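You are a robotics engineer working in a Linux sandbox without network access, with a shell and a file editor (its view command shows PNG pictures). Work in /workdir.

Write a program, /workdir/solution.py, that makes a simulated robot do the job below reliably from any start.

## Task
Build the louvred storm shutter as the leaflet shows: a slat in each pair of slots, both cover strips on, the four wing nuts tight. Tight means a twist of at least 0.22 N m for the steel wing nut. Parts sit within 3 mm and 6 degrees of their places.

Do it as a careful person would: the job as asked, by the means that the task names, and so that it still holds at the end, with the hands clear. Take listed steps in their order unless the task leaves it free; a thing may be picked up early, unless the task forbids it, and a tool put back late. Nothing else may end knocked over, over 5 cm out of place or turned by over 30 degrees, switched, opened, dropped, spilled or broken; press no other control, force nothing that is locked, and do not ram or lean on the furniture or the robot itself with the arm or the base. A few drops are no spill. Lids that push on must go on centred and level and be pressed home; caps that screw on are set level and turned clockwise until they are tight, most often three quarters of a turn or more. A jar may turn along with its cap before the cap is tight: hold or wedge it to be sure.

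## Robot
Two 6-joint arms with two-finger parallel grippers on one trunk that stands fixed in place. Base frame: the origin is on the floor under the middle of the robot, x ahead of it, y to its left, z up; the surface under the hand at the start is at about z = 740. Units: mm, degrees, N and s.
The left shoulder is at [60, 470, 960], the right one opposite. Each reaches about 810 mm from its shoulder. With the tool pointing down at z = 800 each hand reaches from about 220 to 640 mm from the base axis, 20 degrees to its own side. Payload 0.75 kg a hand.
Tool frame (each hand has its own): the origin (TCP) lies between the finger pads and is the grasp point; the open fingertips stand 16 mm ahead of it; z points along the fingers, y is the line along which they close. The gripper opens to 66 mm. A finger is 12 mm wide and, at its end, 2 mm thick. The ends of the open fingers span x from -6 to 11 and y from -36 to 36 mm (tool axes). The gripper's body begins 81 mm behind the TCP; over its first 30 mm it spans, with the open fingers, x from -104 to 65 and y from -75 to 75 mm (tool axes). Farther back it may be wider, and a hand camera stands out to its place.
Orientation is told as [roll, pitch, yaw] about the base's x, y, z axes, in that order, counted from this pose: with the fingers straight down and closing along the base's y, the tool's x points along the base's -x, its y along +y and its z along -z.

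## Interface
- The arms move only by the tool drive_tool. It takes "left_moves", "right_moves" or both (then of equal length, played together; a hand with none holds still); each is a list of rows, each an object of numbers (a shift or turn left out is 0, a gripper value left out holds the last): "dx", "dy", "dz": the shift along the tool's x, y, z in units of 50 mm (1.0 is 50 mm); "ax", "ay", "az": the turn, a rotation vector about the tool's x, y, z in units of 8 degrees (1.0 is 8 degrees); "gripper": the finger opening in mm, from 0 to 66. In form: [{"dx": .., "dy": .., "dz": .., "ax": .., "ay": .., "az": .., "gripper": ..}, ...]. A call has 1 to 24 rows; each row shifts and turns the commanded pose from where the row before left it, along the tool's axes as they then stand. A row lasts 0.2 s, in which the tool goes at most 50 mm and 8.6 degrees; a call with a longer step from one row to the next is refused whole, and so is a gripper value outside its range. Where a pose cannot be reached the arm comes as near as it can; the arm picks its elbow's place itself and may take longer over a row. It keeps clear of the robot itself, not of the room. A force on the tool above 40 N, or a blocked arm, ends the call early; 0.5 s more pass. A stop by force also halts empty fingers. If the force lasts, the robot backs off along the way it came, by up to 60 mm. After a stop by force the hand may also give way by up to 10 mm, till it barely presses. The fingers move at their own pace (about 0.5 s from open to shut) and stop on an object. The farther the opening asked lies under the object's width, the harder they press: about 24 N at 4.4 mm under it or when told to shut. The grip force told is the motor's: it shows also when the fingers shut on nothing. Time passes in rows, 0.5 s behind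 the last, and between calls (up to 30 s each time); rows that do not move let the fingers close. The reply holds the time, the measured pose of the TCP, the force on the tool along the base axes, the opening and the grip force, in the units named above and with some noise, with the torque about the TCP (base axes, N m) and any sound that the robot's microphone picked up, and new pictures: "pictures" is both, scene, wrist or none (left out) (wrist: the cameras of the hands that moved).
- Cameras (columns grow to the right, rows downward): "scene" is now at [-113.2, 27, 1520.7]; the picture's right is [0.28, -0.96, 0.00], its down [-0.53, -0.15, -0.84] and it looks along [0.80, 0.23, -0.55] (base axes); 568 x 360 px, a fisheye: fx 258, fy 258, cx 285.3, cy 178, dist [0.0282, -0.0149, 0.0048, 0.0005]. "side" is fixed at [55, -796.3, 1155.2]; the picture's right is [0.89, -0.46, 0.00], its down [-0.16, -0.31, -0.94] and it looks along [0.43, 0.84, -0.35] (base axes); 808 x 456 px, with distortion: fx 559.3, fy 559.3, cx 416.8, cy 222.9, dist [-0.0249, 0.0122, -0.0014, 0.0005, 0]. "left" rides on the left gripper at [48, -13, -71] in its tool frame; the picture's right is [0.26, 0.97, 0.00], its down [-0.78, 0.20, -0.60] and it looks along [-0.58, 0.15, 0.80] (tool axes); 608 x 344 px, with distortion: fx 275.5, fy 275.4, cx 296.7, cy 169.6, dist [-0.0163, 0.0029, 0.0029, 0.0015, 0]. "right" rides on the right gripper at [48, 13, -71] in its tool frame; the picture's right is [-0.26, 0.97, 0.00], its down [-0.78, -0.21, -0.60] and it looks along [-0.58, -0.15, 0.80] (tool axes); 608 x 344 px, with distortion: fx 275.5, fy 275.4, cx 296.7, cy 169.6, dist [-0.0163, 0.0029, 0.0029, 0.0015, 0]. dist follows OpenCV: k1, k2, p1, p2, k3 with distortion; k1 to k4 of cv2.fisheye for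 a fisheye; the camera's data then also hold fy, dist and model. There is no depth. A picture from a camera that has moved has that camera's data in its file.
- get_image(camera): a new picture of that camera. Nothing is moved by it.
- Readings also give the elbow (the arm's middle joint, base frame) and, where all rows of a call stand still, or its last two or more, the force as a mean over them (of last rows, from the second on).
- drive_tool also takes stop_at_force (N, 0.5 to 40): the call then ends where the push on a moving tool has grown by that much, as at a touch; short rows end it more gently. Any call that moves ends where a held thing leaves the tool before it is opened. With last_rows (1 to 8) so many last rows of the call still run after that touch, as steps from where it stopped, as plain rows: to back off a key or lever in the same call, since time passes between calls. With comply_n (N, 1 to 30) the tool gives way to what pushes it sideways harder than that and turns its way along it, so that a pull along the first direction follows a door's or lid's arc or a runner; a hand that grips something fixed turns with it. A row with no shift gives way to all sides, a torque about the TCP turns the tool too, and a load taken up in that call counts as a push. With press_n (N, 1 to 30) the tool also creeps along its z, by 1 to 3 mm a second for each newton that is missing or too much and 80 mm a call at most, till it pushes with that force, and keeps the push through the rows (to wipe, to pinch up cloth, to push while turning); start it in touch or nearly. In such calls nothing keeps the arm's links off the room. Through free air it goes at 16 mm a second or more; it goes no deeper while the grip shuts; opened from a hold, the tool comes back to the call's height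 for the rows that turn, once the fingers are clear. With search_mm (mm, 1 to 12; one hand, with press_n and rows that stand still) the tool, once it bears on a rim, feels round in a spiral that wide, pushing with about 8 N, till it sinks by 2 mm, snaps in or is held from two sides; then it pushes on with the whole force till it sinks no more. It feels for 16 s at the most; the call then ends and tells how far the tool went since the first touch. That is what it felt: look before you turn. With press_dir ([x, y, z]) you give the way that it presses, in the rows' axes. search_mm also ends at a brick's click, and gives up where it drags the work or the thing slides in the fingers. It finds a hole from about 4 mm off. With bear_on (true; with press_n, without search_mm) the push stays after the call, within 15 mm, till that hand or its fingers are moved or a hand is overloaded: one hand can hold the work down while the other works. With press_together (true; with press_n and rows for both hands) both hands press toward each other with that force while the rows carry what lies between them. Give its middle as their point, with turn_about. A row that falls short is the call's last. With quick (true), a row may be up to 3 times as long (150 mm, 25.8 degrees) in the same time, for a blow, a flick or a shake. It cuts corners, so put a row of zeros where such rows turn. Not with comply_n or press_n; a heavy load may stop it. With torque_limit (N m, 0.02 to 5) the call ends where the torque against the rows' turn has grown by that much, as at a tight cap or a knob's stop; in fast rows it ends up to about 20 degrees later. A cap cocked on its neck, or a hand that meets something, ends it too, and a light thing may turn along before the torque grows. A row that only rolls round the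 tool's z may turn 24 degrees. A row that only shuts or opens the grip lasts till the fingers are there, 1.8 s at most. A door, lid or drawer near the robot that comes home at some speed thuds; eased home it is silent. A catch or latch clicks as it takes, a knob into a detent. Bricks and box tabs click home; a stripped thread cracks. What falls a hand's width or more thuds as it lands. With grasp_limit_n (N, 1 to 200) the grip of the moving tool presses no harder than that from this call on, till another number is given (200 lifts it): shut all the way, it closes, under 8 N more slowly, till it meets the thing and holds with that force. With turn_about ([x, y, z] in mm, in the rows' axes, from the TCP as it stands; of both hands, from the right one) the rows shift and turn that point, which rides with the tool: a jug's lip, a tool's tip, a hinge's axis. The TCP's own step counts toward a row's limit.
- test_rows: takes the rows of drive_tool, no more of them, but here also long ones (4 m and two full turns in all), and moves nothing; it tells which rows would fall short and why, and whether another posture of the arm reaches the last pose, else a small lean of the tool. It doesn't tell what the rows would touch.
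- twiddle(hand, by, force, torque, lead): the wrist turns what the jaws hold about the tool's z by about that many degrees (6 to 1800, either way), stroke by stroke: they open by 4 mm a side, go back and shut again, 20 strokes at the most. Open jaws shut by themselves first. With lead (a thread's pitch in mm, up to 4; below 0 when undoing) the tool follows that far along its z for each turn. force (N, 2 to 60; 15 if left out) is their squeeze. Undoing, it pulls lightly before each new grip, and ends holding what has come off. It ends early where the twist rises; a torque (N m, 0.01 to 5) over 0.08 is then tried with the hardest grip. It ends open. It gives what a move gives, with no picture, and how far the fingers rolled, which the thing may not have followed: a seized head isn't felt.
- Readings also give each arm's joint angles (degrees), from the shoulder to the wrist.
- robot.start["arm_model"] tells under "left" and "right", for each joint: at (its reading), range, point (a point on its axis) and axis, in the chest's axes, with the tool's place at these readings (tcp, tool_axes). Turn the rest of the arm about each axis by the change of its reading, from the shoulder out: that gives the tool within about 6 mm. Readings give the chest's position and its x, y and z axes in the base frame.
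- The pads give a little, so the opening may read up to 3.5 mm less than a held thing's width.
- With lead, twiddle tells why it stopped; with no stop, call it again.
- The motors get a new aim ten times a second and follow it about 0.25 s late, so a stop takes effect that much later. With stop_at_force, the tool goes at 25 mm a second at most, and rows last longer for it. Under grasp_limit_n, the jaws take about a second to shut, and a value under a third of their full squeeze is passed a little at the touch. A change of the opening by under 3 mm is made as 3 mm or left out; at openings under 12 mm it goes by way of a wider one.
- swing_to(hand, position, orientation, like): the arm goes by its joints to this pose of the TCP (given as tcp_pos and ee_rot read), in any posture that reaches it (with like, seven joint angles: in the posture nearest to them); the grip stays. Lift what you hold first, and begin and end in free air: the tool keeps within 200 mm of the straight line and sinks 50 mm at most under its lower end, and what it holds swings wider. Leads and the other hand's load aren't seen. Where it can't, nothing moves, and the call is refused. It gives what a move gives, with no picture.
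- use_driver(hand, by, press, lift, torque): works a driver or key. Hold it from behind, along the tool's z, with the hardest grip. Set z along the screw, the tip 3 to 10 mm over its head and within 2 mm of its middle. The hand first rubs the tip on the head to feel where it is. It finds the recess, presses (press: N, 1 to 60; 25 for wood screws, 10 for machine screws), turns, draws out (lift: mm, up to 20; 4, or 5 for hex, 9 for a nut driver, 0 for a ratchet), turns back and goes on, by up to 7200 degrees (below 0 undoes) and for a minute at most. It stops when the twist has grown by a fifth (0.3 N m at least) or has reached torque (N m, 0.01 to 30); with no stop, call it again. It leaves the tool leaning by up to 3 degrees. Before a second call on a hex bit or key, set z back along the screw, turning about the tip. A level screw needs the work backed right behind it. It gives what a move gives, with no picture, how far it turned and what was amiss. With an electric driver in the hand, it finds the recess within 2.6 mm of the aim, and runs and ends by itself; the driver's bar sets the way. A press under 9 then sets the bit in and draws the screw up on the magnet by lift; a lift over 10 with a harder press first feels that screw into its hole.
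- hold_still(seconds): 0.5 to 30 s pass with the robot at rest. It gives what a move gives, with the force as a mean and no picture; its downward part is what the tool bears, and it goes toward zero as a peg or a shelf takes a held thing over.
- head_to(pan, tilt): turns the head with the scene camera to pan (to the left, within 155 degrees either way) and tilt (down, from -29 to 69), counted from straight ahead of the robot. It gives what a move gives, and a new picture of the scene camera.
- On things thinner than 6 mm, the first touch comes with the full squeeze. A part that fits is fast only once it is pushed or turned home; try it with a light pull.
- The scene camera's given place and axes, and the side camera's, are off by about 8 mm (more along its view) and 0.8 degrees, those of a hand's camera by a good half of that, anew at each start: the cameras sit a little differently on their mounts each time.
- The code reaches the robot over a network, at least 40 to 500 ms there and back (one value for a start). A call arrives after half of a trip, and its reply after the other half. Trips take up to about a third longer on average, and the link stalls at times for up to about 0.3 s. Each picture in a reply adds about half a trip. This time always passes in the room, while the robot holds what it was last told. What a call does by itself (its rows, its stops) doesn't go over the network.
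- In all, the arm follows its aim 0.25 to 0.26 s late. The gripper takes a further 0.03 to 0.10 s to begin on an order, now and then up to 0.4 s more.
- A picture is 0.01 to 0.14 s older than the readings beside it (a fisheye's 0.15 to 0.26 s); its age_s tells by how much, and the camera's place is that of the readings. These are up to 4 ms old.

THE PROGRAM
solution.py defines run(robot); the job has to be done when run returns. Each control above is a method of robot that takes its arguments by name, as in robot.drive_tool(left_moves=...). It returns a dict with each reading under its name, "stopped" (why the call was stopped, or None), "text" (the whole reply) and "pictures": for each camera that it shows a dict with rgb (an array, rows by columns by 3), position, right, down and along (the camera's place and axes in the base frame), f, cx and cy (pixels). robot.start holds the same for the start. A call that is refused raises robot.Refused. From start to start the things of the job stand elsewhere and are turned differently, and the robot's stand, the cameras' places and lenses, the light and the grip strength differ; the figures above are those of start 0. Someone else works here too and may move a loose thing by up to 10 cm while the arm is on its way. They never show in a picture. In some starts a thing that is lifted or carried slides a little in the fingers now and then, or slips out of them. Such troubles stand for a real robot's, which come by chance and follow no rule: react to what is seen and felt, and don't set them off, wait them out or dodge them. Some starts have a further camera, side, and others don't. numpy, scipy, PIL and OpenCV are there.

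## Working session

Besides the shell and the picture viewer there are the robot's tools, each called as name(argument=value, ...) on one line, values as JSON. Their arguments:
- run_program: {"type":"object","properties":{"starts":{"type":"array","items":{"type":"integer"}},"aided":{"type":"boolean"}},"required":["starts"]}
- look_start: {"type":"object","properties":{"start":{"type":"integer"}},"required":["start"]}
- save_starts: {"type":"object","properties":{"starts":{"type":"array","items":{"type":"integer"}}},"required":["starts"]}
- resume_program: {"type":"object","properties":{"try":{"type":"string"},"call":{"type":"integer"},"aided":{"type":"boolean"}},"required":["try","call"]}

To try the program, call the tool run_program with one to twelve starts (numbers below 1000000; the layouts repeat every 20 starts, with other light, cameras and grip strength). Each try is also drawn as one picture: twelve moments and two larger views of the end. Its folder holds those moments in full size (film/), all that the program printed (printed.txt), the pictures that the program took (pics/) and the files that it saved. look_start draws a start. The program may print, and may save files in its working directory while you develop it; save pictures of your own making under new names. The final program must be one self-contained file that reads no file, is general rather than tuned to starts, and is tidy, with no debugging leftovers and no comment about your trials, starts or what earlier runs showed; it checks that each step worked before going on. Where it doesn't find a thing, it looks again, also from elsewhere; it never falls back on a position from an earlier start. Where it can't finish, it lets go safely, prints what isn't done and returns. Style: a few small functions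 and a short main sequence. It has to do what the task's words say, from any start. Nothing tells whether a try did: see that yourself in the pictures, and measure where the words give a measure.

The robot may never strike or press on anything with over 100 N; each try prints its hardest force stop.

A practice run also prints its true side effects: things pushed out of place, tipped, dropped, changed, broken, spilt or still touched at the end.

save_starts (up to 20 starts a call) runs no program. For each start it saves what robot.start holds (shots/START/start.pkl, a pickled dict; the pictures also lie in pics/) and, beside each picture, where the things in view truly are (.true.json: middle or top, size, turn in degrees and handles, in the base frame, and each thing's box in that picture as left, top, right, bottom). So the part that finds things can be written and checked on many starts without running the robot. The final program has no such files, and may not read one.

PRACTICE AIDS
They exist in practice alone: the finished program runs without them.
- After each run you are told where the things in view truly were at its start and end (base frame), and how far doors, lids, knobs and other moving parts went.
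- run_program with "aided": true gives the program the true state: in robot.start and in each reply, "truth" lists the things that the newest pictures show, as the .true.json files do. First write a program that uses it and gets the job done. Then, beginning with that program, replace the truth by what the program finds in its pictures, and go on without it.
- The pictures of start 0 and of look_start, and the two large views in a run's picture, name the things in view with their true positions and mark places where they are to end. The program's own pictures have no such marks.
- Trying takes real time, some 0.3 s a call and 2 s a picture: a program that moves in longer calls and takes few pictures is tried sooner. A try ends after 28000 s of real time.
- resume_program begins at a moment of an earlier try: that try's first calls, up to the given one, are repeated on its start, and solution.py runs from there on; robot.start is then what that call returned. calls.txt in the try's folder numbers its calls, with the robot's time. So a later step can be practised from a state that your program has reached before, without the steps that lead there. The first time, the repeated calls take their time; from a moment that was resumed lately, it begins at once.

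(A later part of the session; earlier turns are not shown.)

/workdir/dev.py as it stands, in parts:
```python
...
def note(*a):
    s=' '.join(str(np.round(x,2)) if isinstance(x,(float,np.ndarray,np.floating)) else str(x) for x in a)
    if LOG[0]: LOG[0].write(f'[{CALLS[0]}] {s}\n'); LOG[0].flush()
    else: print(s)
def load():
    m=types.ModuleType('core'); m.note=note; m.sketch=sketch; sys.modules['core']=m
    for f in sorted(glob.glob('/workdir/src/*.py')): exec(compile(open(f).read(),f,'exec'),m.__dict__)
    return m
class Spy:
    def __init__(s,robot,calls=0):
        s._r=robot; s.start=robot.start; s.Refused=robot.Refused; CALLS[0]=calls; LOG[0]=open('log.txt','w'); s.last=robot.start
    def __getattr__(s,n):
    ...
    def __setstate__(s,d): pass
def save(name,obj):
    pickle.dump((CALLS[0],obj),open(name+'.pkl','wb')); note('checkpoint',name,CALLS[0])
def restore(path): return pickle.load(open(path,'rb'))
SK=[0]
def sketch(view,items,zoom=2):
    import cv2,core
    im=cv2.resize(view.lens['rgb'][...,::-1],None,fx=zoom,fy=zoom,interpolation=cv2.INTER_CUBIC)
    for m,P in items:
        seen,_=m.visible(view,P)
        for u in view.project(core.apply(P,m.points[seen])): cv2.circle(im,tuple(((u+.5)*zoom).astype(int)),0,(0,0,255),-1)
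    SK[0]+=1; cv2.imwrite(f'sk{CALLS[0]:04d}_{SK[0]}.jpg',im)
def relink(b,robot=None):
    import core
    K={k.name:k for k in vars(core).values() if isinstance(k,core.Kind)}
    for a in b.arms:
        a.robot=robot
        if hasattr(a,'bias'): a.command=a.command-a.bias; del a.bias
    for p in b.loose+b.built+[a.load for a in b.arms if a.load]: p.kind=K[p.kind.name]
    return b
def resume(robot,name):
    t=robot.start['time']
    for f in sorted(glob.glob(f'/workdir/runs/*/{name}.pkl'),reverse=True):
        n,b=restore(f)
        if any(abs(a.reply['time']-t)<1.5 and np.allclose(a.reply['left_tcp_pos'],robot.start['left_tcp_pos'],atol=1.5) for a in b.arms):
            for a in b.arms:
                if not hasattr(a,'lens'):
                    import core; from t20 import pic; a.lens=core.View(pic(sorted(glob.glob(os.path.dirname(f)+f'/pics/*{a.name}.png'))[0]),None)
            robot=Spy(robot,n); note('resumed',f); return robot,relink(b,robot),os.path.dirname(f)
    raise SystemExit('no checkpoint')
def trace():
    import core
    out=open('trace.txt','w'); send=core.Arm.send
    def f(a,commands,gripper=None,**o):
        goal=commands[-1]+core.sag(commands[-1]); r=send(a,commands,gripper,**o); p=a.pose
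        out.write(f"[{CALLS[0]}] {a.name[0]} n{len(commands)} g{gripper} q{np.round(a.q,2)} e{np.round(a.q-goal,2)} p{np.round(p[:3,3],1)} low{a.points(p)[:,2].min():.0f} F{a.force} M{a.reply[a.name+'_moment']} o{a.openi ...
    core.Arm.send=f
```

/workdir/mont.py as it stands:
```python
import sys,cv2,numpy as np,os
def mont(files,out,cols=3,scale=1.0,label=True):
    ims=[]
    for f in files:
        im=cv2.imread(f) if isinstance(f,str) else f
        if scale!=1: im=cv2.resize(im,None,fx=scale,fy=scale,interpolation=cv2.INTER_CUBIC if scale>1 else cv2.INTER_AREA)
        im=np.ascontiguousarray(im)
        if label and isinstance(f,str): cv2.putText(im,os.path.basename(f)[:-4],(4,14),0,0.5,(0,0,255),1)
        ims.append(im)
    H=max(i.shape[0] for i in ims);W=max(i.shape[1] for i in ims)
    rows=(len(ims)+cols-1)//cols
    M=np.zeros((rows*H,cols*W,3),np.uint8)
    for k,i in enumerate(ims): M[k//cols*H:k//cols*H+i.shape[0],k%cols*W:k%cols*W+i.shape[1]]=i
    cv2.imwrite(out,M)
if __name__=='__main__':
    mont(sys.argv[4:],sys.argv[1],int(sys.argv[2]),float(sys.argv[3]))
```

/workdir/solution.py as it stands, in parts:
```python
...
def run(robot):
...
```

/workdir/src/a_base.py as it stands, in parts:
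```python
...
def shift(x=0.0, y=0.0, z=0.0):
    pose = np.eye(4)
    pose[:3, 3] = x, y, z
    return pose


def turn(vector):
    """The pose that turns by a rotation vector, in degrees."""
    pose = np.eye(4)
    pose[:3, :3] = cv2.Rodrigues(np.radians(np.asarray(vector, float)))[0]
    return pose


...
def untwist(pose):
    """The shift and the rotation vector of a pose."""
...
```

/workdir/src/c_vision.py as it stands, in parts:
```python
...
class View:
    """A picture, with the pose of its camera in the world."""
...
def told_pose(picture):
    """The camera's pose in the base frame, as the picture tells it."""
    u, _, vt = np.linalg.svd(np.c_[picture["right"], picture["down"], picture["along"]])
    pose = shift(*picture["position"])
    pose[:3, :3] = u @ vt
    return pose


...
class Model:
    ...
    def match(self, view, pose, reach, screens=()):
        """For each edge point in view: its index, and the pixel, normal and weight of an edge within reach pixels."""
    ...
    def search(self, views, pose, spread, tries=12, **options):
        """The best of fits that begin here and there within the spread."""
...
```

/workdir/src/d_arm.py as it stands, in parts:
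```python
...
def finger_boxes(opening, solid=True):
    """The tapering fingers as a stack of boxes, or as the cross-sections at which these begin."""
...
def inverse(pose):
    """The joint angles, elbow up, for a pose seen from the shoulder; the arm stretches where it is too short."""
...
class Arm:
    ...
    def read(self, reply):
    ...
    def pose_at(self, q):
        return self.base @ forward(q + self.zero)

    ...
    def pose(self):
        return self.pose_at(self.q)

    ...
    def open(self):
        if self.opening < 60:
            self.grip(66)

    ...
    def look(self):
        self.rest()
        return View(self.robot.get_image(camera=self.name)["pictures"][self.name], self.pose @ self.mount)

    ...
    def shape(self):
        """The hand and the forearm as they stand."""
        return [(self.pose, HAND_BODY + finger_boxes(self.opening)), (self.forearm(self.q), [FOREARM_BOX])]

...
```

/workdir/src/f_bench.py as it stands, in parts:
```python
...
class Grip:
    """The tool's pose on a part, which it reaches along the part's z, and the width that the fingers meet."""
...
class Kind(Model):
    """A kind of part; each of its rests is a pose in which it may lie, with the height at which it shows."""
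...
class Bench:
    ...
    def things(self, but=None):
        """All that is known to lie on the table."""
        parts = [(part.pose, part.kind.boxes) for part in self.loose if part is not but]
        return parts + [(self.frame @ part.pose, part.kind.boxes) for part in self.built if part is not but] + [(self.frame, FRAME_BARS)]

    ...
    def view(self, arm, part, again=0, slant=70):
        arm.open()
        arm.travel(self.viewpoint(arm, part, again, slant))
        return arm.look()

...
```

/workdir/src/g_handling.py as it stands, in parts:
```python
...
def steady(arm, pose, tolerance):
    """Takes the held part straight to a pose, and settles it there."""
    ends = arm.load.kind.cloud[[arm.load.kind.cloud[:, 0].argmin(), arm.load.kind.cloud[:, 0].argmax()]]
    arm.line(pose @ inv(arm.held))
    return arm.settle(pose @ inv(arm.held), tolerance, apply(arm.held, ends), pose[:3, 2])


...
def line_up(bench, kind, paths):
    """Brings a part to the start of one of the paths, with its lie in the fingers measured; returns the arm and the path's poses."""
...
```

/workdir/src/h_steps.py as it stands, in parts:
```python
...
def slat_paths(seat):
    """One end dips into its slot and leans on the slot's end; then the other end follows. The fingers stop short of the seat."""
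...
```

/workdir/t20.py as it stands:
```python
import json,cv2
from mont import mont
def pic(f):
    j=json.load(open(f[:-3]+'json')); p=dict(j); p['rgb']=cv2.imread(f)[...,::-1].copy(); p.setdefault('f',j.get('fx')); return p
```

View /workdir/v/a.png

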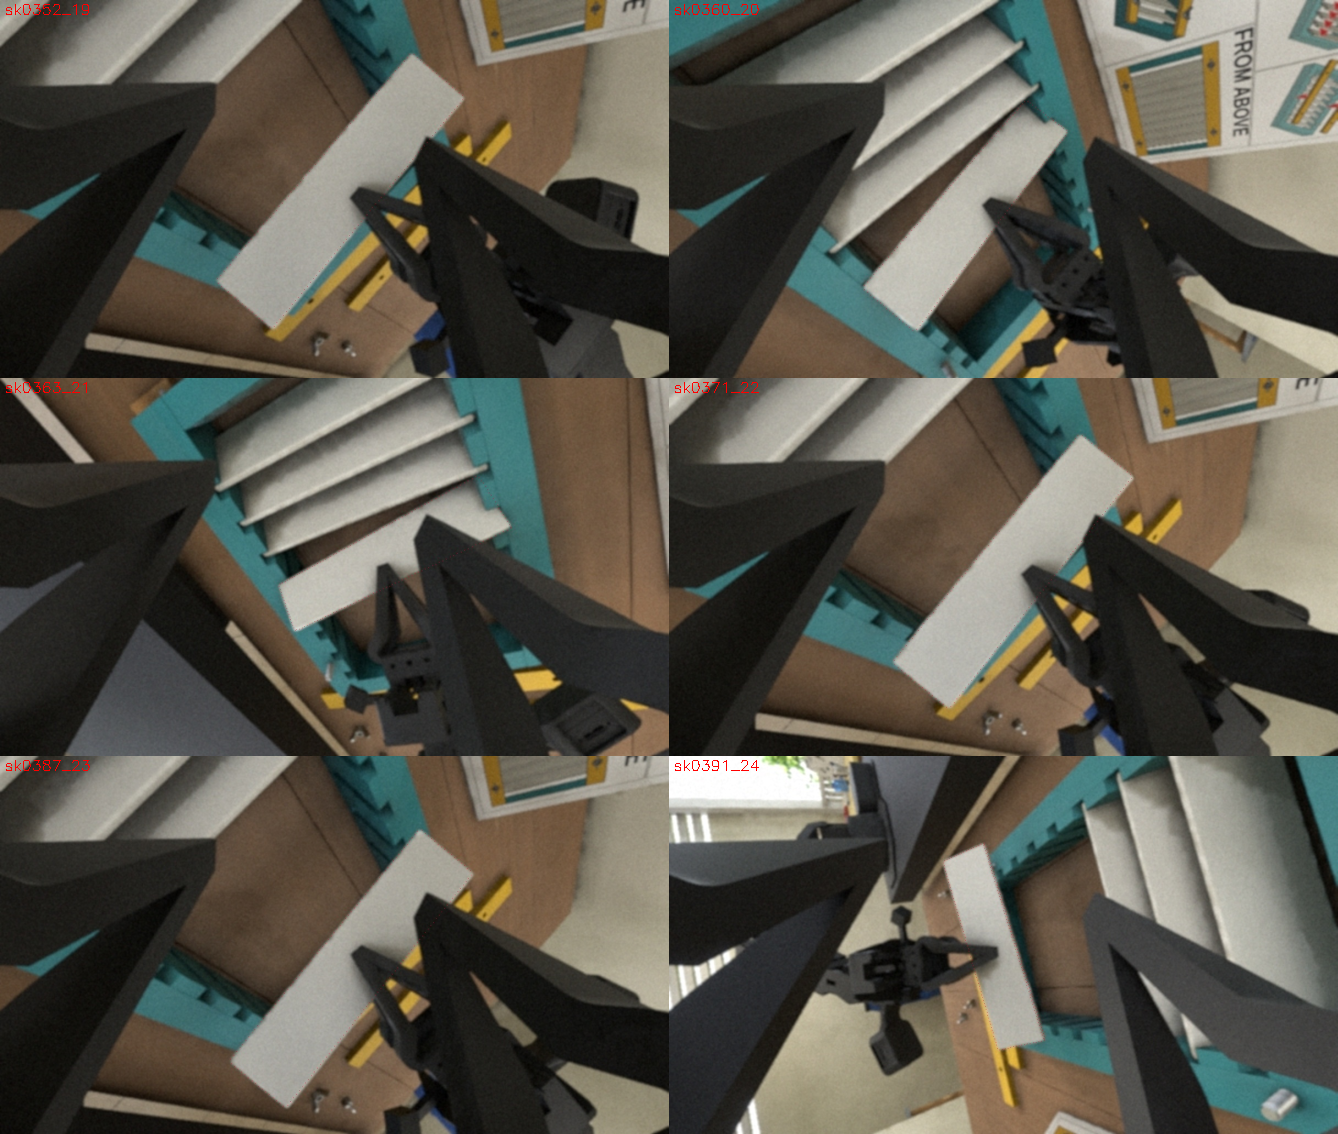

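```bash
cd /workdir && ls runs/020_start4/pics | tail -12 && sed -n '385,392p' runs/020_start4/calls.txt | cut -c1-150 && cat > ana.py <<'E'
# offline helpers: views of a finished run in the calibrated world
import dev,pickle,glob,re,os,sys; c=dev.load(); from core import *
from t20 import pic
import numpy as np
def bench_at(run,name):
    n,b=dev.restore(f'{run}/{name}.pkl'); return dev.relink(b)
def nominal(run,arm):
    st=int(run.split('start')[-1])%20
    class R: start=pickle.load(open(f'shots/{st}/start.pkl','rb'))
    return Arm(R,arm.name).mount
def view_of(run,b,f):
    arm=b.left if 'left' in f else b.right; p=pic(f if '/' in f else f'{run}/pics/{f}')
    q=inverse(inv(arm.shoulder)@told_pose(p)@inv(nominal(run,arm)))
    return View(p,arm.pose_at(q)@arm.mount)
def q_at(run,call,side):
    q=None
    for l in open(f'{run}/trace.txt'):
        m=re.match(r'\[(\d+)\] (.) .*? q\[(.*?)\]',l)
        if int(m[1])<=call and m[2]==side: q=np.array(m[3].split(),float)
    return q
E
```

```text
396_left.json
396_left.png
404_left.json
404_left.png
408_left.json
408_left.png
416_left.json
416_left.png
433_left.json
433_left.png
438_left.json
438_left.png
385 629.5 s drive_tool
386 630.5 s hold_still
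387 630.6 s get_image
388 635.2 s drive_tool
389 639.2 s drive_tool
390 640.3 s hold_still
391 640.4 s get_image
392 644.0 s drive_tool
```

```bash
cd /workdir && export OMP_NUM_THREADS=1 OPENBLAS_NUM_THREADS=1 && cat >> ana.py <<'E'
def pics_by_call(run):
    calls=[int(l.split()[0]) for l in open(f'{run}/calls.txt') if 'get_image' in l]
    files=sorted([f for f in glob.glob(f'{run}/pics/*.png') if ('left' in f or 'right' in f) and not os.path.basename(f).startswith('000')],key=lambda f:int(os.path.basename(f).split('_')[0]))
    return dict(zip(calls[::-1],files[::-1]))
E
cat > t26.py <<'E'
from ana import *
run='runs/020_start4'; b=bench_at(run,'slat2'); P=pics_by_call(run)
seat=shift(0,SLOTS[3],23.3)@turn(45*X)
for calls in ((352,),(371,),(387,),(391,),(387,391),(360,363)):
    views=[view_of(run,b,P[k]) for k in calls]
    tool=b.right.pose_at(q_at(run,calls[0],'r'))
    for v in views:
        f=FRAME.fit([v],np.eye(4),(1,1,1,.3,.3,.3),(4,2.5,2),b.things()); print('   frame',untwist(f.pose),f.hits)
    held=inv(Grip(shift(z=7)@FINGERTIP,7,0,0).pose)
    best=None
    for dz in (0,-13):
      for ry in (0,9,-9):
        f=SLAT.search(views,tool@shift(z=dz)@turn(ry*Y)@held,(6,3,4,2,4,2),10,reaches=(16,10,6,4,2.5,2),screens=[(tool,HAND_BODY+finger_boxes(6))],about=inv(held))
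        if best is None or f.hits>best.hits: best=f
    print(calls,untwist(inv(tool)@best.pose@inv(held)),best.hits,round(best.share,2),'sd',np.sqrt(np.diag(inv(best.information+1e-6*np.eye(6))))*.4, 'tool y in seat',(inv(seat)@tool)[1,1].round(1))
E
python t26.py
```

```text
   frame [-2.37  0.82 -0.77 -0.03  0.06 -0.05] 112
(352,) [0.35 0.17 2.88 0.32 0.35 3.7 ] 128 0.86 sd [0.18 0.23 0.04 0.5  0.04 0.24] tool y in seat 1.0
   frame [-1.64  0.05 -0.38  0.24  0.01  0.04] 106
(371,) [ 0.36  0.18  2.42  0.38 10.07  3.35] 131 0.89 sd [0.19 0.24 0.04 0.51 0.04 0.25] tool y in seat 1.0
   frame [-1.64 -0.02 -0.66  0.06  0.15  0.08] 94
(387,) [  2.56  -1.02 -10.18   0.64  10.79   3.5 ] 118 0.83 sd [0.22 0.21 0.05 0.5  0.04 0.29] tool y in seat 1.0
   frame [-0.45  0.96  0.76 -0.05  0.13  0.21] 266
(391,) [  2.96  -1.79 -12.31   2.15  10.57   1.27] 172 0.8 sd [0.22 0.34 0.11 0.54 0.17 0.54] tool y in seat 1.0
   frame [-1.64 -0.02 -0.66  0.06  0.15  0.08] 94
   frame [-0.45  0.96  0.76 -0.05  0.13  0.21] 266
(387, 391) [  3.67   1.54 -10.95   3.49  10.66   1.11] 285 0.6 sd [0.14 0.27 0.06 0.47 0.06 0.25] tool y in seat 1.0
   frame [-1.66  0.54 -1.11  0.09 -0.04  0.07] 118
   frame [-1.88  1.76  0.03 -0.04  0.12  0.19] 260
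(360, 363) [ 0.76  2.37  1.86 -1.94  9.21  2.17] 229 0.73 sd [0.11 0.32 0.05 0.65 0.05 0.2 ] tool y in seat 1.0
```

```bash
cd /workdir && export OMP_NUM_THREADS=1 OPENBLAS_NUM_THREADS=1 && cat runs/020_start4/pics/396_left.json | head -c 700; cat > t27.py <<'E'
from ana import *
run='runs/020_start4'; b=bench_at(run,'slat2'); P=pics_by_call(run)
for k in (352,371,387,391):
    p=pic(P[k]); arm=b.left
    print(k,P[k],inverse(inv(arm.shoulder)@told_pose(p)@inv(nominal(run,arm))),q_at(run,k,'l'),q_at(run,k,'r'))
E
python t27.py; awk -F'[][]' '$2>=345 && $2<=353' runs/020_start4/trace.txt
```

```text
{"position": [364.2, 144.1, 966.6], "right": [0.6447, -0.5143, 0.5655], "down": [-0.7626, -0.4845, 0.4287], "along": [0.0535, -0.7076, -0.7046], "f": 275.5, "cx": 296.7, "cy": 169.6, "fy": 275.4, "dist": [-0.0163, 0.0029, 0.0029, 0.0015, 0], "model": "radial", "age_s": 0.044}352 runs/020_start4/pics/396_left.png [-57.44  15.93 107.16  32.96  29.55  59.33] [-57.42  16.15 106.59  33.01  29.87  59.18] [43.39 36.64 89.26 56.57 39.87 -2.67]
371 runs/020_start4/pics/416_left.png [-57.4   15.99 107.76  33.54  28.77  58.75] [-57.44  16.28 107.12  33.69  29.2   58.48] [46.13 33.39 95.62 59.17 27.49 -4.05]
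387 runs/020_start4/pics/433_left.png [-57.62  16.27 107.06  33.53  29.33  58.64] [-57.62  16.49 106.56  33.57  29.49  58.53] [46.35 32.5  97.34 63.25 26.17 -8.67]
391 runs/020_start4/pics/438_left.png [-20.98  34.42  86.02 -51.69  93.92  45.4 ] [-21.04  34.58  85.94 -51.57  93.66  45.54] [46.35 32.5  97.34 63.25 26.17 -8.67]
[346] l n25 gNone q[ 19.37 -25.04 104.88 0.38 95.46 -0.89] e[-0.96 0.35 0.26 0.21 0.3 -1.12] p[-103. 497.2 368.9] low352 F[-0.4 -0.8 -2.2] M[-0.02, -0.03, 0.04] o16.0
[347] r n8 gNone q[43.47 33.37 88.49 52.63 42.16 2.66] e[-0.09 0.91 0.06 0.16 0.03 -0.18] p[ 3.2 -64. 139.7] low100 F[-0.5 -0.5 -1.5] M[0.01, 0.02, 0.0] o6.0
[348] r n3 gNone q[43.39 36.64 89.26 56.57 39.87 -2.67] e[ 0.5 -0.73 -0.87 -0.52 0.09 0.66] p[ 4.5 -63.9 109.5] low70 F[0.8 0.3 1.3] M[0.02, 0.0, 0.02] o6.0
[349] l n2 g66 q[ 19.35 -25.23 104.73 0.59 95.51 -0.89] e[-0.98 0.16 0.12 0.42 0.35 -1.12] p[-103.5 497.7 370.4] low353 F[ 1.2 -1.3 -1.2] M[-0.04, 0.03, 0.01] o66.0
[350] l n22 gNone q[-57.42 16.15 106.59 33.01 29.87 59.18] e[-0.03 -0.93 -0.75 -0.8 0.97 0.17] p[-13. 43.8 162.9] low131 F[0.5 0.1 0.8] M[0.04, 0.0, 0.04] o66.0
[353] r n3 gNone q[45.14 41.57 85.12 57.8 38.2 -2.68] e[-0.1 -0.78 0.42 0.11 -0.49 -0.29] p[ 5.1 -42.9 86.4] low47 F[-1.9 -1.9 0. ] M[-0.02, -0.01, 0.04] o6.0
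```

```bash
cd /workdir && export OMP_NUM_THREADS=1 OPENBLAS_NUM_THREADS=1 && cat > t27.py <<'E'
from ana import *
run='runs/020_start4'; b=bench_at(run,'slat2'); P=pics_by_call(run)
for a in b.arms: print(a.zero, untwist(inv(nominal(run,a))@a.mount), untwist(a.base))
for k in sorted(P)[:6]+sorted(P)[16:22]:
    v=view_of(run,b,P[k]); f=FRAME.fit([v],np.eye(4),(1,1,1,.3,.3,.3),(4,2.5,2)); print(k,P[k][-14:],untwist(f.pose),f.hits)
v=view_of(run,b,P[352])
f=FRAME.fit([v],np.eye(4),(1,1,1,.3,.3,.3),(4,2.5,2),b.things()); print(untwist(f.pose),f.hits,f.share)
os.chdir('v'); dev.sketch(v,[(FRAME,np.eye(4))],3)
E
python t27.py; ls v/sk*
```

```text
[ 0.14 -0.1   0.36 -2.24  1.16 -0.35] [ 1.17  4.71  2.31 -0.2  -0.01 -0.04] [-324.35  422.44  219.91   -0.27   -0.04    0.55]
[-0.95  0.08 -0.5   3.1   0.21  0.76] [-0.3  -0.57  1.14 -0.74 -0.06 -0.02] [-331.76 -523.51  218.27    0.31    0.07    0.08]
6 s/008_left.png [-0.08  0.15  0.    0.    0.03  0.01] 557
9 s/011_left.png [-0.19  0.75  0.64 -0.19  0.03 -0.02] 376
12 s/015_left.png [-0.03  0.81  0.64 -0.05 -0.06 -0.05] 578
15 s/018_left.png [ 0.76  1.14  0.09  0.06 -0.06  0.07] 308
18 s/022_left.png [-2.38  0.4  -0.71  0.08 -0.01 -0.04] 653
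21 s/025_left.png [-1.9   0.85  0.53 -0.01  0.14  0.04] 444
59 /072_right.png [ 1.27 -0.6   0.58  0.01 -0.1  -0.05] 422
62 /075_right.png [ 0.35 -1.56  0.27 -0.06 -0.02  0.02] 359
65 /079_right.png [-0.23 -0.9  -0.21 -0.02  0.12 -0.06] 295
68 /082_right.png [ 0.63 -0.73  0.42  0.01 -0.01 -0.05] 439
71 /086_right.png [ 0.61 -0.13  0.98  0.2  -0.09 -0.07] 506
74 /090_right.png [ 0.99 -0.2   1.08  0.22 -0.02 -0.1 ] 636
[-2.37  0.82 -0.77 -0.03  0.06 -0.05] 112 0.3173076923076923
v/sk0000_1.jpg
```

```bash
cd /workdir && python - <<'E'
s=open('dev.py').read()
s=s.replace("""    SK[0]+=1; cv2.imwrite(f'sk{CALLS[0]:04d}_{SK[0]}.jpg',im)
""","""    SK[0]+=1; cv2.imwrite(f'sk{CALLS[0]:04d}_{SK[0]}.jpg',im)
    if BENCH[0]: pickle.dump((view.lens,view.pose,[P for m,P in items],BENCH[0]),open(f'sk{CALLS[0]:04d}_{SK[0]}.pkl','wb'))
""").replace("SK=[0]","SK=[0]; BENCH=[None]")
s=s.replace("""def save(name,obj):
""","""def save(name,obj):
    BENCH[0]=obj
""")
s=s.replace("""robot=Spy(robot,n); note('resumed',f);""","""robot=Spy(robot,n); BENCH[0]=b; note('resumed',f);""")
s+='''
def _lens_state(v):
    return {k:x for k,x in v.__dict__.items() if k not in ('rgb',)}
'''
s=s.replace("""    for f in sorted(glob.glob('/workdir/src/*.py')): exec(compile(open(f).read(),f,'exec'),m.__dict__)
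""","""    for f in sorted(glob.glob('/workdir/src/*.py')): exec(compile(open(f).read(),f,'exec'),m.__dict__)
    m.View.__getstate__=lambda v:{'lens':v.lens,'pose':v.pose}
    m.View.__setstate__=lambda v,d:v.__init__(d['lens'],d['pose'])
    m.Kind.__getstate__=lambda k:{'name':k.name}
""")
open('dev.py','w').write(s)
E
cp solution.py sol_full.py
cat > solution.py <<'E'
import sys,pickle,traceback; sys.path.insert(0,'/workdir')
import dev; from dev import note,sketch
c=dev.load(); from core import *
def run(robot):
    try:
        robot,b,d=dev.resume(robot,'slat2'); dev.trace()
        seat = shift(0, SLOTS[3], 23.3) @ turn(45 * X)
        arm, (start, mouth, dipped, leaning, level, end) = line_up(b, SLAT, slat_paths(seat))
        steady(arm, mouth, 1)
        sketch(arm.look(),[(SLAT,arm.load.pose),(FRAME,b.frame)])
        for again,slant in ((0,70),(1,70),(2,30),(3,15),(4,70),(5,40)):
            v=b.view(arm.other,arm.load,again,slant); arm.read(arm.other.reply)
            sketch(v,[(SLAT,arm.load.pose),(FRAME,b.frame)])
    except Exception: note(traceback.format_exc()); print('EXCEPTION')
E
```

```text
(no output)
```

resume_program(try="runs/020_start4", call=316)

```text
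start 4: the program ran to its end; ended at 599 s after 64 calls; force stops 0; side effects: sh slat5 is still touched; picture: runs/021_start4/film.png
truly, at the start (base frame, mm): white louvre slat middle [364.0, 506.0, 772.0], turned -80.0 degrees; white louvre slat middle [368.0, 479.0, 772.0], turned -80.0 degrees; white louvre slat middle [373.0, 452.0, 772.0], turned -80.0 degrees; white louvre slat middle [378.0, 426.0, 772.0], turned -80.0 degrees; white louvre slat middle [383.0, 399.0, 772.0], turned -80.0 degrees; white louvre slat middle [388.0, 373.0, 772.0], turned -80.0 degrees; white louvre slat middle [393.0, 346.0, 772.0], turned -80.0 degrees; white louvre slat middle [397.0, 320.0, 772.0], turned -80.0 degrees; yellow cover strip middle [393.0, -199.0, 746.0], turned -5.0 degrees; yellow cover strip middle [474.0, -282.0, 746.0], turned 3.0 degrees; steel wing nut middle [509.0, -443.0, 750.0], turned -49.0 degrees; steel wing nut middle [475.0, -368.0, 750.0], turned 113.0 degrees; steel wing nut middle [227.0, -375.0, 750.0], turned -100.0 degrees; steel wing nut middle [223.0, -282.0, 750.0], turned -170.0 degrees; teal shutter frame middle [390.0, 50.0, 772.0], turned -90.0 degrees; wooden slat holder middle [381.0, 413.0, 751.0], turned -80.0 degrees
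truly, at the end (base frame, mm): white louvre slat middle [389.0, 140.0, 763.0], turned 90.0 degrees; white louvre slat middle [368.0, 480.0, 772.0], turned -80.0 degrees; white louvre slat middle [373.0, 453.0, 772.0], turned -80.0 degrees; white louvre slat middle [378.0, 427.0, 772.0], turned -80.0 degrees; white louvre slat middle [383.0, 400.0, 772.0], turned -80.0 degrees; white louvre slat middle [392.0, 23.0, 813.0], turned -90.0 degrees; white louvre slat middle [390.0, 104.0, 763.0], turned -90.0 degrees; white louvre slat middle [389.0, 176.0, 763.0], turned 90.0 degrees; yellow cover strip middle [393.0, -199.0, 746.0], turned -5.0 degrees; yellow cover strip middle [474.0, -282.0, 746.0], turned 3.0 degrees; steel wing nut middle [509.0, -443.0, 750.0], turned -49.0 degrees; steel wing nut middle [475.0, -368.0, 750.0], turned 113.0 degrees; steel wing nut middle [227.0, -375.0, 750.0], turned -100.0 degrees; steel wing nut middle [223.0, -282.0, 750.0], turned -170.0 degrees; teal shutter frame middle [390.0, 50.0, 772.0], turned -90.0 degrees; leaflet middle [694.0, 100.0, 873.0], turned -84.0 degrees
```

```bash
cd /workdir && sed -n '/checkpoint slat3/,$p' runs/020_start0/log.txt | sed 's/  */ /g' | cut -c1-170 | head -24; echo; sed -n '/checkpoint slat7/,$p' runs/020_start2/log.txt | sed 's/  */ /g' | cut -c1-170
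```

```text
[384] checkpoint slat3 384
[388] last look slat [ 0.45 0.39 0. 0. -0. -0.2 ] 83 0.91 grip [0. 0. 7. 0. 0. 0.] 0.36
[392] down [-0.14 -2.26 -1.38 0.44 0.08 0.16] [-0.8 -0.5 1.8]
[394] grip slat left [-0.36 -0.2 -0.75 0.03 -0.09 0.38] 6.0 24.1 [ 0.1 -0.2 0.7]
[395] meet [ -29. 22. 109. -113. 64. -124.] [ 40. 36. 90. 115. 63. -59.] [0. 0. 7. 0. 0. 0.]
[396] STOP drive_tool stopped in row 5 (left hand): the held thing left the tool; the commanded pose is now the measured one
[396] SHORT left ing left the tool; the commanded pose is now the measured one
[396] FAILED slat4 the left arm is stopped: stopped in row 5 (left hand): the held thing left the tool; the commanded pose is now the measured one
[396] meet [ -29. 22. 109. -113. 64. -124.] [ 40. 36. 90. 115. 63. -59.] [0. 0. 7. 0. 0. 0.]
[402] hold slat left [ 6.7 -0.06 12.67 0.14 -5.94 0.04] 56 0.07 0.28
[405] hold slat left [-11.54 0.06 -1.23 -0.19 -3.93 -0.04] 68 0.17 0.2
[408] hold slat left [-9.21 0. 4.68 -0.18 -3.21 -0.05] 86 0.25 0.28
[411] hold slat left [-9.35 -0.47 3.74 0.3 -2.63 -0.16] 102 0.3 0.33
[411] FAILED slat4 the slat is not to be seen in the hand
[411] meet [ -29. 22. 109. -113. 64. -124.] [ 40. 36. 90. 115. 63. -59.] [0. 0. 7. 0. 0. 0.]
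[416] hold slat left [14.87 -0.01 13.27 0.04 -3.49 0.03] 41 0.22 0.22
[419] hold slat left [-10.1 -0.03 0.05 -0.08 -3.74 0. ] 66 0.17 0.2
[422] hold slat left [-4.74 0.09 6.56 0.03 -4.65 -0. ] 82 0.2 0.27
[425] hold slat left [ 2.43 0.1 -7.92 -0.02 -8.03 -0.01] 73 0.18 0.22
[425] FAILED slat4 the slat is not to be seen in the hand
[425] Traceback (most recent call last):
 File "solution.py", line 16, in run
 for i,slot in enumerate(SLOTS): attempt(b,f'slat{i}',fit_slat,slot)
 ~~~~~~~^^^^^^^^^^^^^^^^^^^^^^^^^^^^

[659] checkpoint slat7 659
[663] last look cover strip [ 0.94 -0.11 0. 0. -0. 0.03] 98 1.0 grip [ -75. 0. 3.54 18.82 -0. -179.01] 4.84
[667] down [ 0.87 -1.74 -1.69 0.39 0.21 -0.23] [-1.2 -0.3 1.2]
[670] grip cover strip right [ 0.09 0.33 0.11 -0.06 -0.01 0.15] 35.0 33.8 [-0.7 -0.9 2.2]
[680] hold cover strip right [ 0.03 -0.3 -0.28 0.41 0.21 -0.11] 173 0.91 0.93
[680] frame [-0.64 -0.36 0.13 -0.01 -0. 0.09] 117 0.96
[695] mouth False [-0.13 0.48 -0.09 0.1 0.15 0.1 ] [107.36 -0.17 57.64 -17.26 -17.27 88.89]
[696] carry [ 1.09 -1.31 2.87 -0.08 -0.23 -0.07] [ 0.7 -0.1 1.1]
[697] carry [ 0.8 -0.76 0.96 -0.18 -0.26 0.01] [1.4 1. 2.3]
[701] hold cover strip right [-0. 0.25 -0.2 0.14 -0.22 0.02] 179 0.91 0.91
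[701] in [ 0.59 -0.89 0.44 -0.04 -0.04 0.02]
[710] frame [-0.02 -0.1 0.07 0.02 -0. 0.19] 72 0.19
[710] seated cover strip [ 0.64 -1.24 0.62 -0.26 -0.01 0. ] 301 0.97
[710] checkpoint strip0 710
[714] last look cover strip [ 0.54 -0.03 0. -0. -0. 0.02] 131 1.0 grip [0. 0. 2.5 0. 0. 0. ] 0.42
[717] down [-0.74 1.24 -2.39 -0.01 -0.02 0.09] [0.2 0.4 0.3]
[724] grip cover strip right [-1. 0.05 0.18 0. -0.32 -0.22] 35.0 32.4 [2. 0.1 0.1]
[731] hold cover strip right [ 0.43 0.17 0.24 0.55 -0.41 0. ] 273 0.89 0.91
[731] frame [-0.72 -0.06 -0.1 0. -0.01 0.08] 341 0.7
[740] mouth True [ 0.25 0.22 -0.91 0.11 -0.06 -0.07] [-108.72 -0.21 44.39 0.01 -0. -89.92]
[741] carry [-1.09 1.74 6.88 0.52 0.33 -0.05] [-1.3 -2.4 10.9]
[742] carry [-2.38 0.88 6.89 0.52 0.42 -0.05] [-3.7 -3. 5.8]
[743] carry [-2.67 1.76 6.88 0.42 0.43 -0.16] [-5. -5.1 5.7]
[744] carry [-4.26 0.91 6.82 0.63 0.62 -0.15] [-4.2 -4.7 5.2]
[745] carry [-4.72 0.92 6.86 0.73 0.82 0.06] [-4.6 -4. 3.7]
[746] carry [-4.57 -0.7 6.93 0.73 0.61 0.26] [-4.9 -4.4 4.3]
[747] carry [-1.43 1.28 0.76 0.33 0.42 0.1 ] [-0.1 0.1 0.2]
[747] FAILED strip1 the cover strip does not go onto its studs
[754] hold cover strip right [-0.62 0.12 -0.32 0.07 -0.75 0.04] 273 0.92 0.93
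[754] frame [-0.73 -0.55 -0.02 -0.01 -0.01 0.07] 313 0.66
[766] mouth True [-0.39 -0.06 0.04 0.07 -0. -0.09] [-108.74 -0.68 44.47 -0. -0.01 -89.93]
[767] carry [-0.28 0.73 0.54 0.06 -0. -0.07] [ 0.4 -0.6 0.4]
[768] carry [-0.08 0.35 0.36 0.16 0. -0.05] [-0.5 -0.1 0.2]
[771] hold cover strip right [ 0.24 -0.13 -1.07 -0.11 0.52 0.04] 128 0.79 0.8
[771] in [ 0.27 -0.19 0.35 0.16 0.42 -0.08]
[780] frame [-0.73 -0.38 -0.05 -0. 0. 0.08] 52 0.0
[780] seated cover strip [-0.02 0.24 -0.08 -0.88 0.04 0.03] 285 0.95
[780] checkpoint strip1 780
```

```bash
cd /workdir && export OMP_NUM_THREADS=1 OPENBLAS_NUM_THREADS=1 && cat >> ana.py <<'E'
def shots(run,pattern='*'):
    out=[]
    for f in sorted(glob.glob(f'{run}/sk{pattern}.pkl')):
        lens,pose,P,b=pickle.load(open(f,'rb')); out.append((f[-14:-4],View(lens,pose),P,dev.relink(b)))
    return out
E
cat > t26.py <<'E'
from ana import *
S=shots('runs/021_start4')[-8:]
seat=shift(0,SLOTS[3],23.3)@turn(45*X)
for n,v,P,b in S:
    arm=b.right; part=arm.load
    scr=b.things()+[(part.pose,SLAT.boxes)]+arm.shape()
    f=FRAME.fit([v],np.eye(4),(1,1,1,.3,.3,.3),(4,2.5,2),scr)
    g=SLAT.search([v],part.pose,(3,3,3,2,2,2),10,reaches=(10,6,4,2.5,2),screens=b.things()+arm.shape(),about=inv(arm.held))
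    print(n,'frame',untwist(f.pose),f.hits,round(f.share,2),'cam',(inv(part.pose)@v.pose)[:3,3].round())
    print('     slat',untwist(arm.held@inv(part.pose)@g.pose@inv(arm.held)),g.hits,round(g.share,2),'sd',np.sqrt(np.diag(inv(g.information+1e-6*np.eye(6))))*.4)
vs=[s[1] for s in S[1:]]
g=SLAT.search(vs,part.pose,(3,3,3,2,2,2),10,reaches=(10,6,4,2.5,2),screens=b.things()+arm.shape(),about=inv(arm.held))
print('all',untwist(arm.held@inv(part.pose)@g.pose@inv(arm.held)),g.hits,g.share,untwist(arm.held), (inv(seat)@arm.pose)[1,1])
print(untwist(inv(seat)@g.pose),untwist(inv(seat)@part.pose))
E
python t26.py; python mont.py v/a.png 2 0.55 $(ls runs/021_start4/sk*.jpg | tail -7)
```

```text
4/sk0353_3 frame [-0.49  0.17 -0.    0.04  0.03  0.12] 118 0.77 cam [-23. 196. -10.]
     slat [-0.86  1.16 -0.84  0.17  0.22  2.65] 129 0.87 sd [0.18 0.22 0.04 0.47 0.04 0.24]
4/sk0361_4 frame [-0.   -0.05  0.02  0.07 -0.04  0.01] 39 0.0 cam [-43.  12.  91.]
     slat [-0.    4.6   0.63  0.03 -0.12  0.85] 10 0.0 sd [400.    54.25 396.34 399.97 396.33  54.03]
4/sk0364_5 frame [-0.05  0.07 -0.04 -0.   -0.05  0.04] 168 0.97 cam [-18. 194. -16.]
     slat [-2.57  1.09  0.09  0.11  0.1   2.56] 121 0.84 sd [0.2  0.21 0.04 0.46 0.04 0.26]
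4/sk0368_6 frame [-0.49 -0.32  0.11 -0.15  0.1   0.08] 247 0.91 cam [ 21. 275. -88.]
     slat [-0.35  1.4  -0.39  1.85  0.21  0.1 ] 189 0.96 sd [0.24 0.29 0.1  0.52 0.16 0.54]
4/sk0371_7 frame [-0.62 -0.03  0.19 -0.06 -0.11  0.19] 278 0.88 cam [ 32. 236.  73.]
     slat [ 0.45  1.33 -1.   -1.06 -0.25 -1.27] 132 0.97 sd [0.28 0.46 0.1  0.62 0.11 0.41]
4/sk0374_8 frame [-0.48 -0.06 -0.29  0.15  0.01  0.16] 326 0.95 cam [ 33. 190. 154.]
     slat [-0.55 -0.32 -0.   -1.25 -0.21  0.27] 146 1.0 sd [0.26 0.25 0.16 0.18 0.19 0.26]
4/sk0377_9 frame [-0.39  0.15 -0.23  0.03 -0.02  0.11] 328 0.96 cam [-81. 243.  74.]
     slat [-0.64  2.04 -0.73 -1.5   0.34  1.78] 142 1.0 sd [0.11 0.57 0.11 0.67 0.08 0.27]
/sk0380_10 frame [-0.58 -0.66  0.24 -0.11 -0.15  0.23] 344 0.98 cam [ 41. 229.  59.]
     slat [ 0.31  1.06 -0.9  -0.7  -0.55 -1.09] 126 0.85 sd [0.22 0.42 0.09 0.6  0.1  0.32]
all [-0.58 -0.27 -0.39 -1.14  0.09  0.59] 871 0.9245283018867925 [  4.61  -0.01  22.17  -0.   179.99   0.22] 0.9999300422947229
[ 1.35  2.88 67.01  1.24  3.46  0.01] [ 0.78  2.66 66.64  0.12  3.36  0.63]
```

View /workdir/v/a.png

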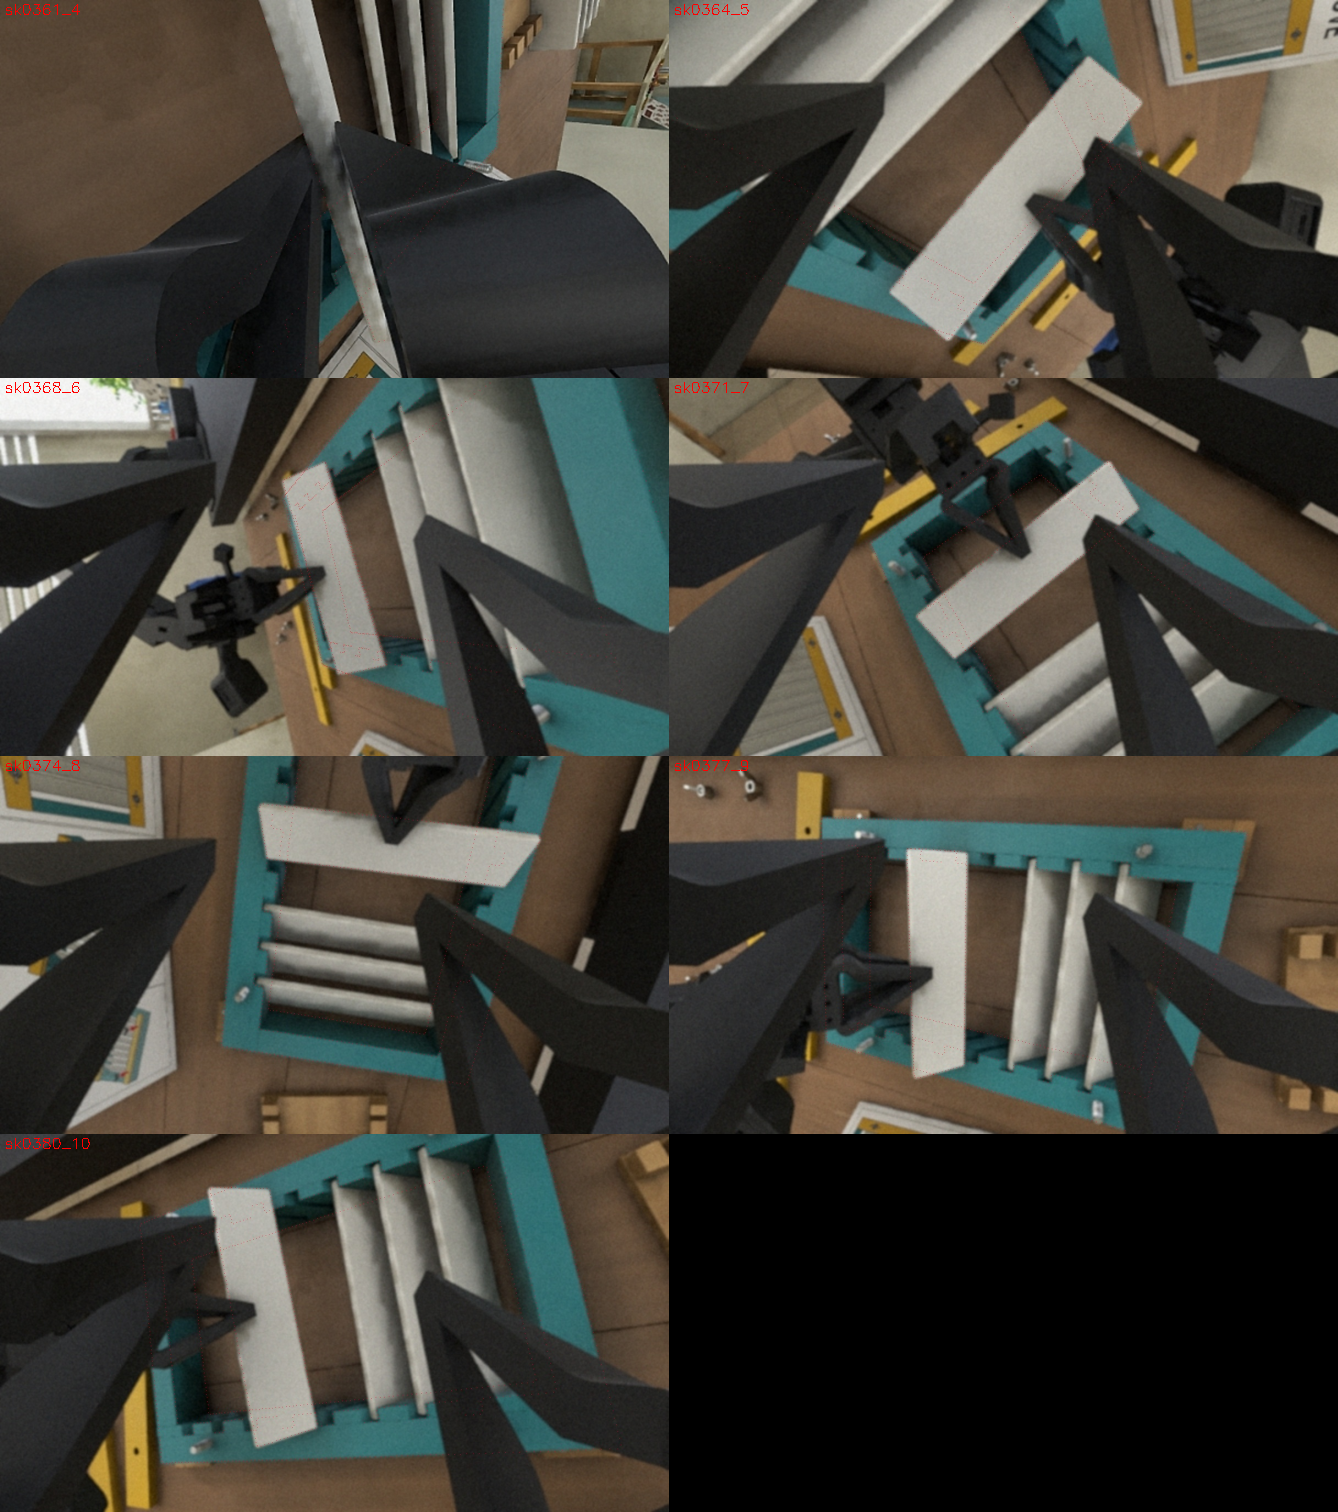

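```bash
cd /workdir && export OMP_NUM_THREADS=1 OPENBLAS_NUM_THREADS=1 && sed 's/  */ /g' runs/021_start4/log.txt | cut -c1-150; grep ' r n' runs/021_start4/trace.txt | tail -12; cat > t27.py <<'E'
from ana import *
S=shots('runs/021_start4')[-8:]
seat=shift(0,SLOTS[3],23.3)@turn(45*X)
for n,v,P,b in S: print(n,b.right.q,untwist(inv(seat)@b.right.load.pose),untwist(b.frame),b.right.force)
E
python t27.py
```

```text
[316] resumed /workdir/runs/020_start4/slat2.pkl
[320] last look slat [-0.75 1.47 -0. -0. 0. -0.24] 59 0.66 grip [0. 0. 7. 0. 0. 0.] 0.54
[323] down [ 1.25 0.39 -1.04 -0.1 -0.11 0.01] [0.8 0. 1. ]
[327] grip slat left [-0.18 0.37 0.47 -0.1 -0.21 -0.1 ] 6.0 24.0 [ 1.4 -2.1 0. ]
[328] meet [ -32. 22. 109. -109. 62. -121.] [ 40. 37. 88. 113. 62. -56.] [0. 0. 7. 0. 0. 0.]
[335] hold slat left [-0.97 0.13 1.11 1.34 -0.23 -0.15] 172 0.83 0.85
[339] down [ 0.69 -0.03 -1.5 0.21 0.01 0.17] [-2.1 -1.6 1.5]
[343] grip slat right [ 0.13 0.34 0.1 0. 0.04 -0.22] 6.0 24.4 [-1.5 -1.1 0.5]
[353] hold slat right [ 1.24 0.05 -0.73 0.14 0.02 0. ] 106 0.67 0.74
[353] frame [-0.55 0.12 -0.06 0.01 -0. 0.16] 118 0.84
[340] r n1 gNone q[ 40.11 37.14 89.63 114.83 63.77 -58.24] e[-0.31 -0.95 0.84 0.52 -0.02 -0.3 ] p[ 25.7 -27.2 261.3] low174 F[-2.3 -2.8 0. ] M[-0.02, 0.02, 0.02] o17.2
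[341] r n1 gNone q[ 40.1 37.34 89.43 114.41 63.74 -58.14] e[-0.01 -0.85 0.73 0.15 -0.04 -0.33] p[ 25.5 -26.7 259.5] low173 F[-1.9 -2.5 0. ] M[0.06, 0.0, 0.02] o17.2
[342] r n1 gNone q[ 40.11 37.33 89.16 114.4 63.8 -58.2 ] e[ 0. -0.01 0.37 -0.01 0.05 -0.06] p[ 25.8 -26.3 261.4] low174 F[-1.6 -1.8 -0.4] M[-0.03, -0.03, 0.0] o17.2
[343] r n2 g0 q[ 40.06 37.35 89.07 114.25 63.87 -58.18] e[-0.04 0.01 0.27 -0.15 0.13 -0.04] p[ 25.9 -26.4 261.7] low174 F[-1.5 -1.1 0.5] M[-0.02, -0.03, -0.08] o6.0
[348] r n8 gNone q[43. 33.57 88.68 53.14 42.4 2.14] e[-0.52 1.01 0.41 0.71 0.08 -0.72] p[ 5.1 -66.8 137.5] low98 F[ 0.5 0.1 -0.4] M[0.02, 0.02, 0.04] o6.0
[349] r n3 gNone q[42.96 36.73 89.96 57.32 39.88 -3.86] e[-0.49 -0.73 -0.02 0.29 -0.08 -0.58] p[ 5. -68. 105.8] low67 F[0.3 0.4 0.3] M[-0.04, 0.03, 0.02] o6.0
[354] r n4 gNone q[45.07 41.7 85.4 57.74 38.23 -2.71] e[-0.21 -0.76 0.71 -0.09 -0.36 -0.12] p[ 4.2 -44.8 83.3] low44 F[-2.8 -0.9 -0.3] M[0.01, -0.03, 0.05] o6.0
[355] r n1 gNone q[44.94 41.72 85.09 58.24 38.35 -3.18] e[ 0.31 0.02 0.39 0.51 -0.54 -0.48] p[ 6.1 -43.6 85.7] low47 F[0.8 0.8 0.3] M[-0.01, 0.02, 0.03] o6.0
[356] r n1 gNone q[44.9 41.7 85.09 57.71 38.52 -2.78] e[-0.03 -0.02 -0.02 0.16 -0.37 -0.2 ] p[ 5.9 -44.6 85.2] low46 F[ 0.9 1.1 -0.4] M[-0.02, 0.01, 0.01] o6.0
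[357] r n1 gNone q[44.91 41.67 85.16 58.09 38.43 -3.02] e[ 0. -0.02 0.06 0.38 -0.46 -0.24] p[ 5.9 -44.2 85.6] low47 F[ 1.7 1.9 -0.1] M[-0.04, -0.03, -0.01] o6.0
[358] r n1 gNone q[44.93 41.73 85.25 57.9 38.75 -2.82] e[ 0.03 0.07 0.08 0.35 -0.24 -0.23] p[ 4.1 -44.8 84.2] low45 F[-0.5 0.6 1. ] M[0.02, -0.02, 0.02] o6.0
[359] r n1 gNone q[44.93 41.76 85.07 57.58 38.82 -2.77] e[-0.01 0.03 0.37 0.02 0.06 0.05] p[ 4.5 -44.7 84.5] low45 F[-1.2 -1.1 -0.2] M[0.03, 0.02, 0.01] o6.0
4/sk0353_3 [43.06 36.84 90.33 57.36 39.54 -3.79] [-1.03 -5.47 94.73 -0.24  3.28 -0.17] [-0.69 -0.32 -0.04  0.01 -0.    0.17] [0.8 1.  0.1]
4/sk0361_4 [44.89 41.72 84.98 57.44 38.83 -2.83] [-0.79 -0.62 66.31 -0.1   3.63  0.36] [-0.55  0.12 -0.06  0.01 -0.    0.16] [-1.2 -0.9  0.2]
4/sk0364_5 [44.92 41.73 84.84 57.32 38.81 -2.71] [-0.38  0.07 66.31 -0.1   3.56  0.43] [-0.55  0.12 -0.06  0.01 -0.    0.16] [-0.2 -1.1  0.8]
4/sk0368_6 [44.93 41.74 84.59 57.23 38.86 -2.58] [ 0.33  1.59 66.56  0.01  3.5   0.5 ] [-0.55  0.12 -0.06  0.01 -0.    0.16] [-0.6 -0.2  0.4]
4/sk0371_7 [44.96 41.7  84.59 57.19 38.8  -2.57] [ 0.45  2.   66.7   0.01  3.43  0.56] [-0.55  0.12 -0.06  0.01 -0.    0.16] [-0.7 -0.6 -0.3]
4/sk0374_8 [44.94 41.7  84.57 57.33 38.82 -2.68] [ 0.56  2.4  66.78  0.11  3.44  0.56] [-0.55  0.12 -0.06  0.01 -0.    0.16] [-0.3 -0.9  0.6]
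4/sk0377_9 [44.95 41.72 84.5  57.28 38.84 -2.61] [ 0.65  2.61 66.72  0.11  3.44  0.56] [-0.55  0.12 -0.06  0.01 -0.    0.16] [ 0.5 -0.2 -0.4]
/sk0380_10 [44.97 41.71 84.52 57.3  38.75 -2.68] [ 0.78  2.66 66.64  0.12  3.36  0.63] [-0.55  0.12 -0.06  0.01 -0.    0.16] [ 0.5 -0.8 -1.1]
```

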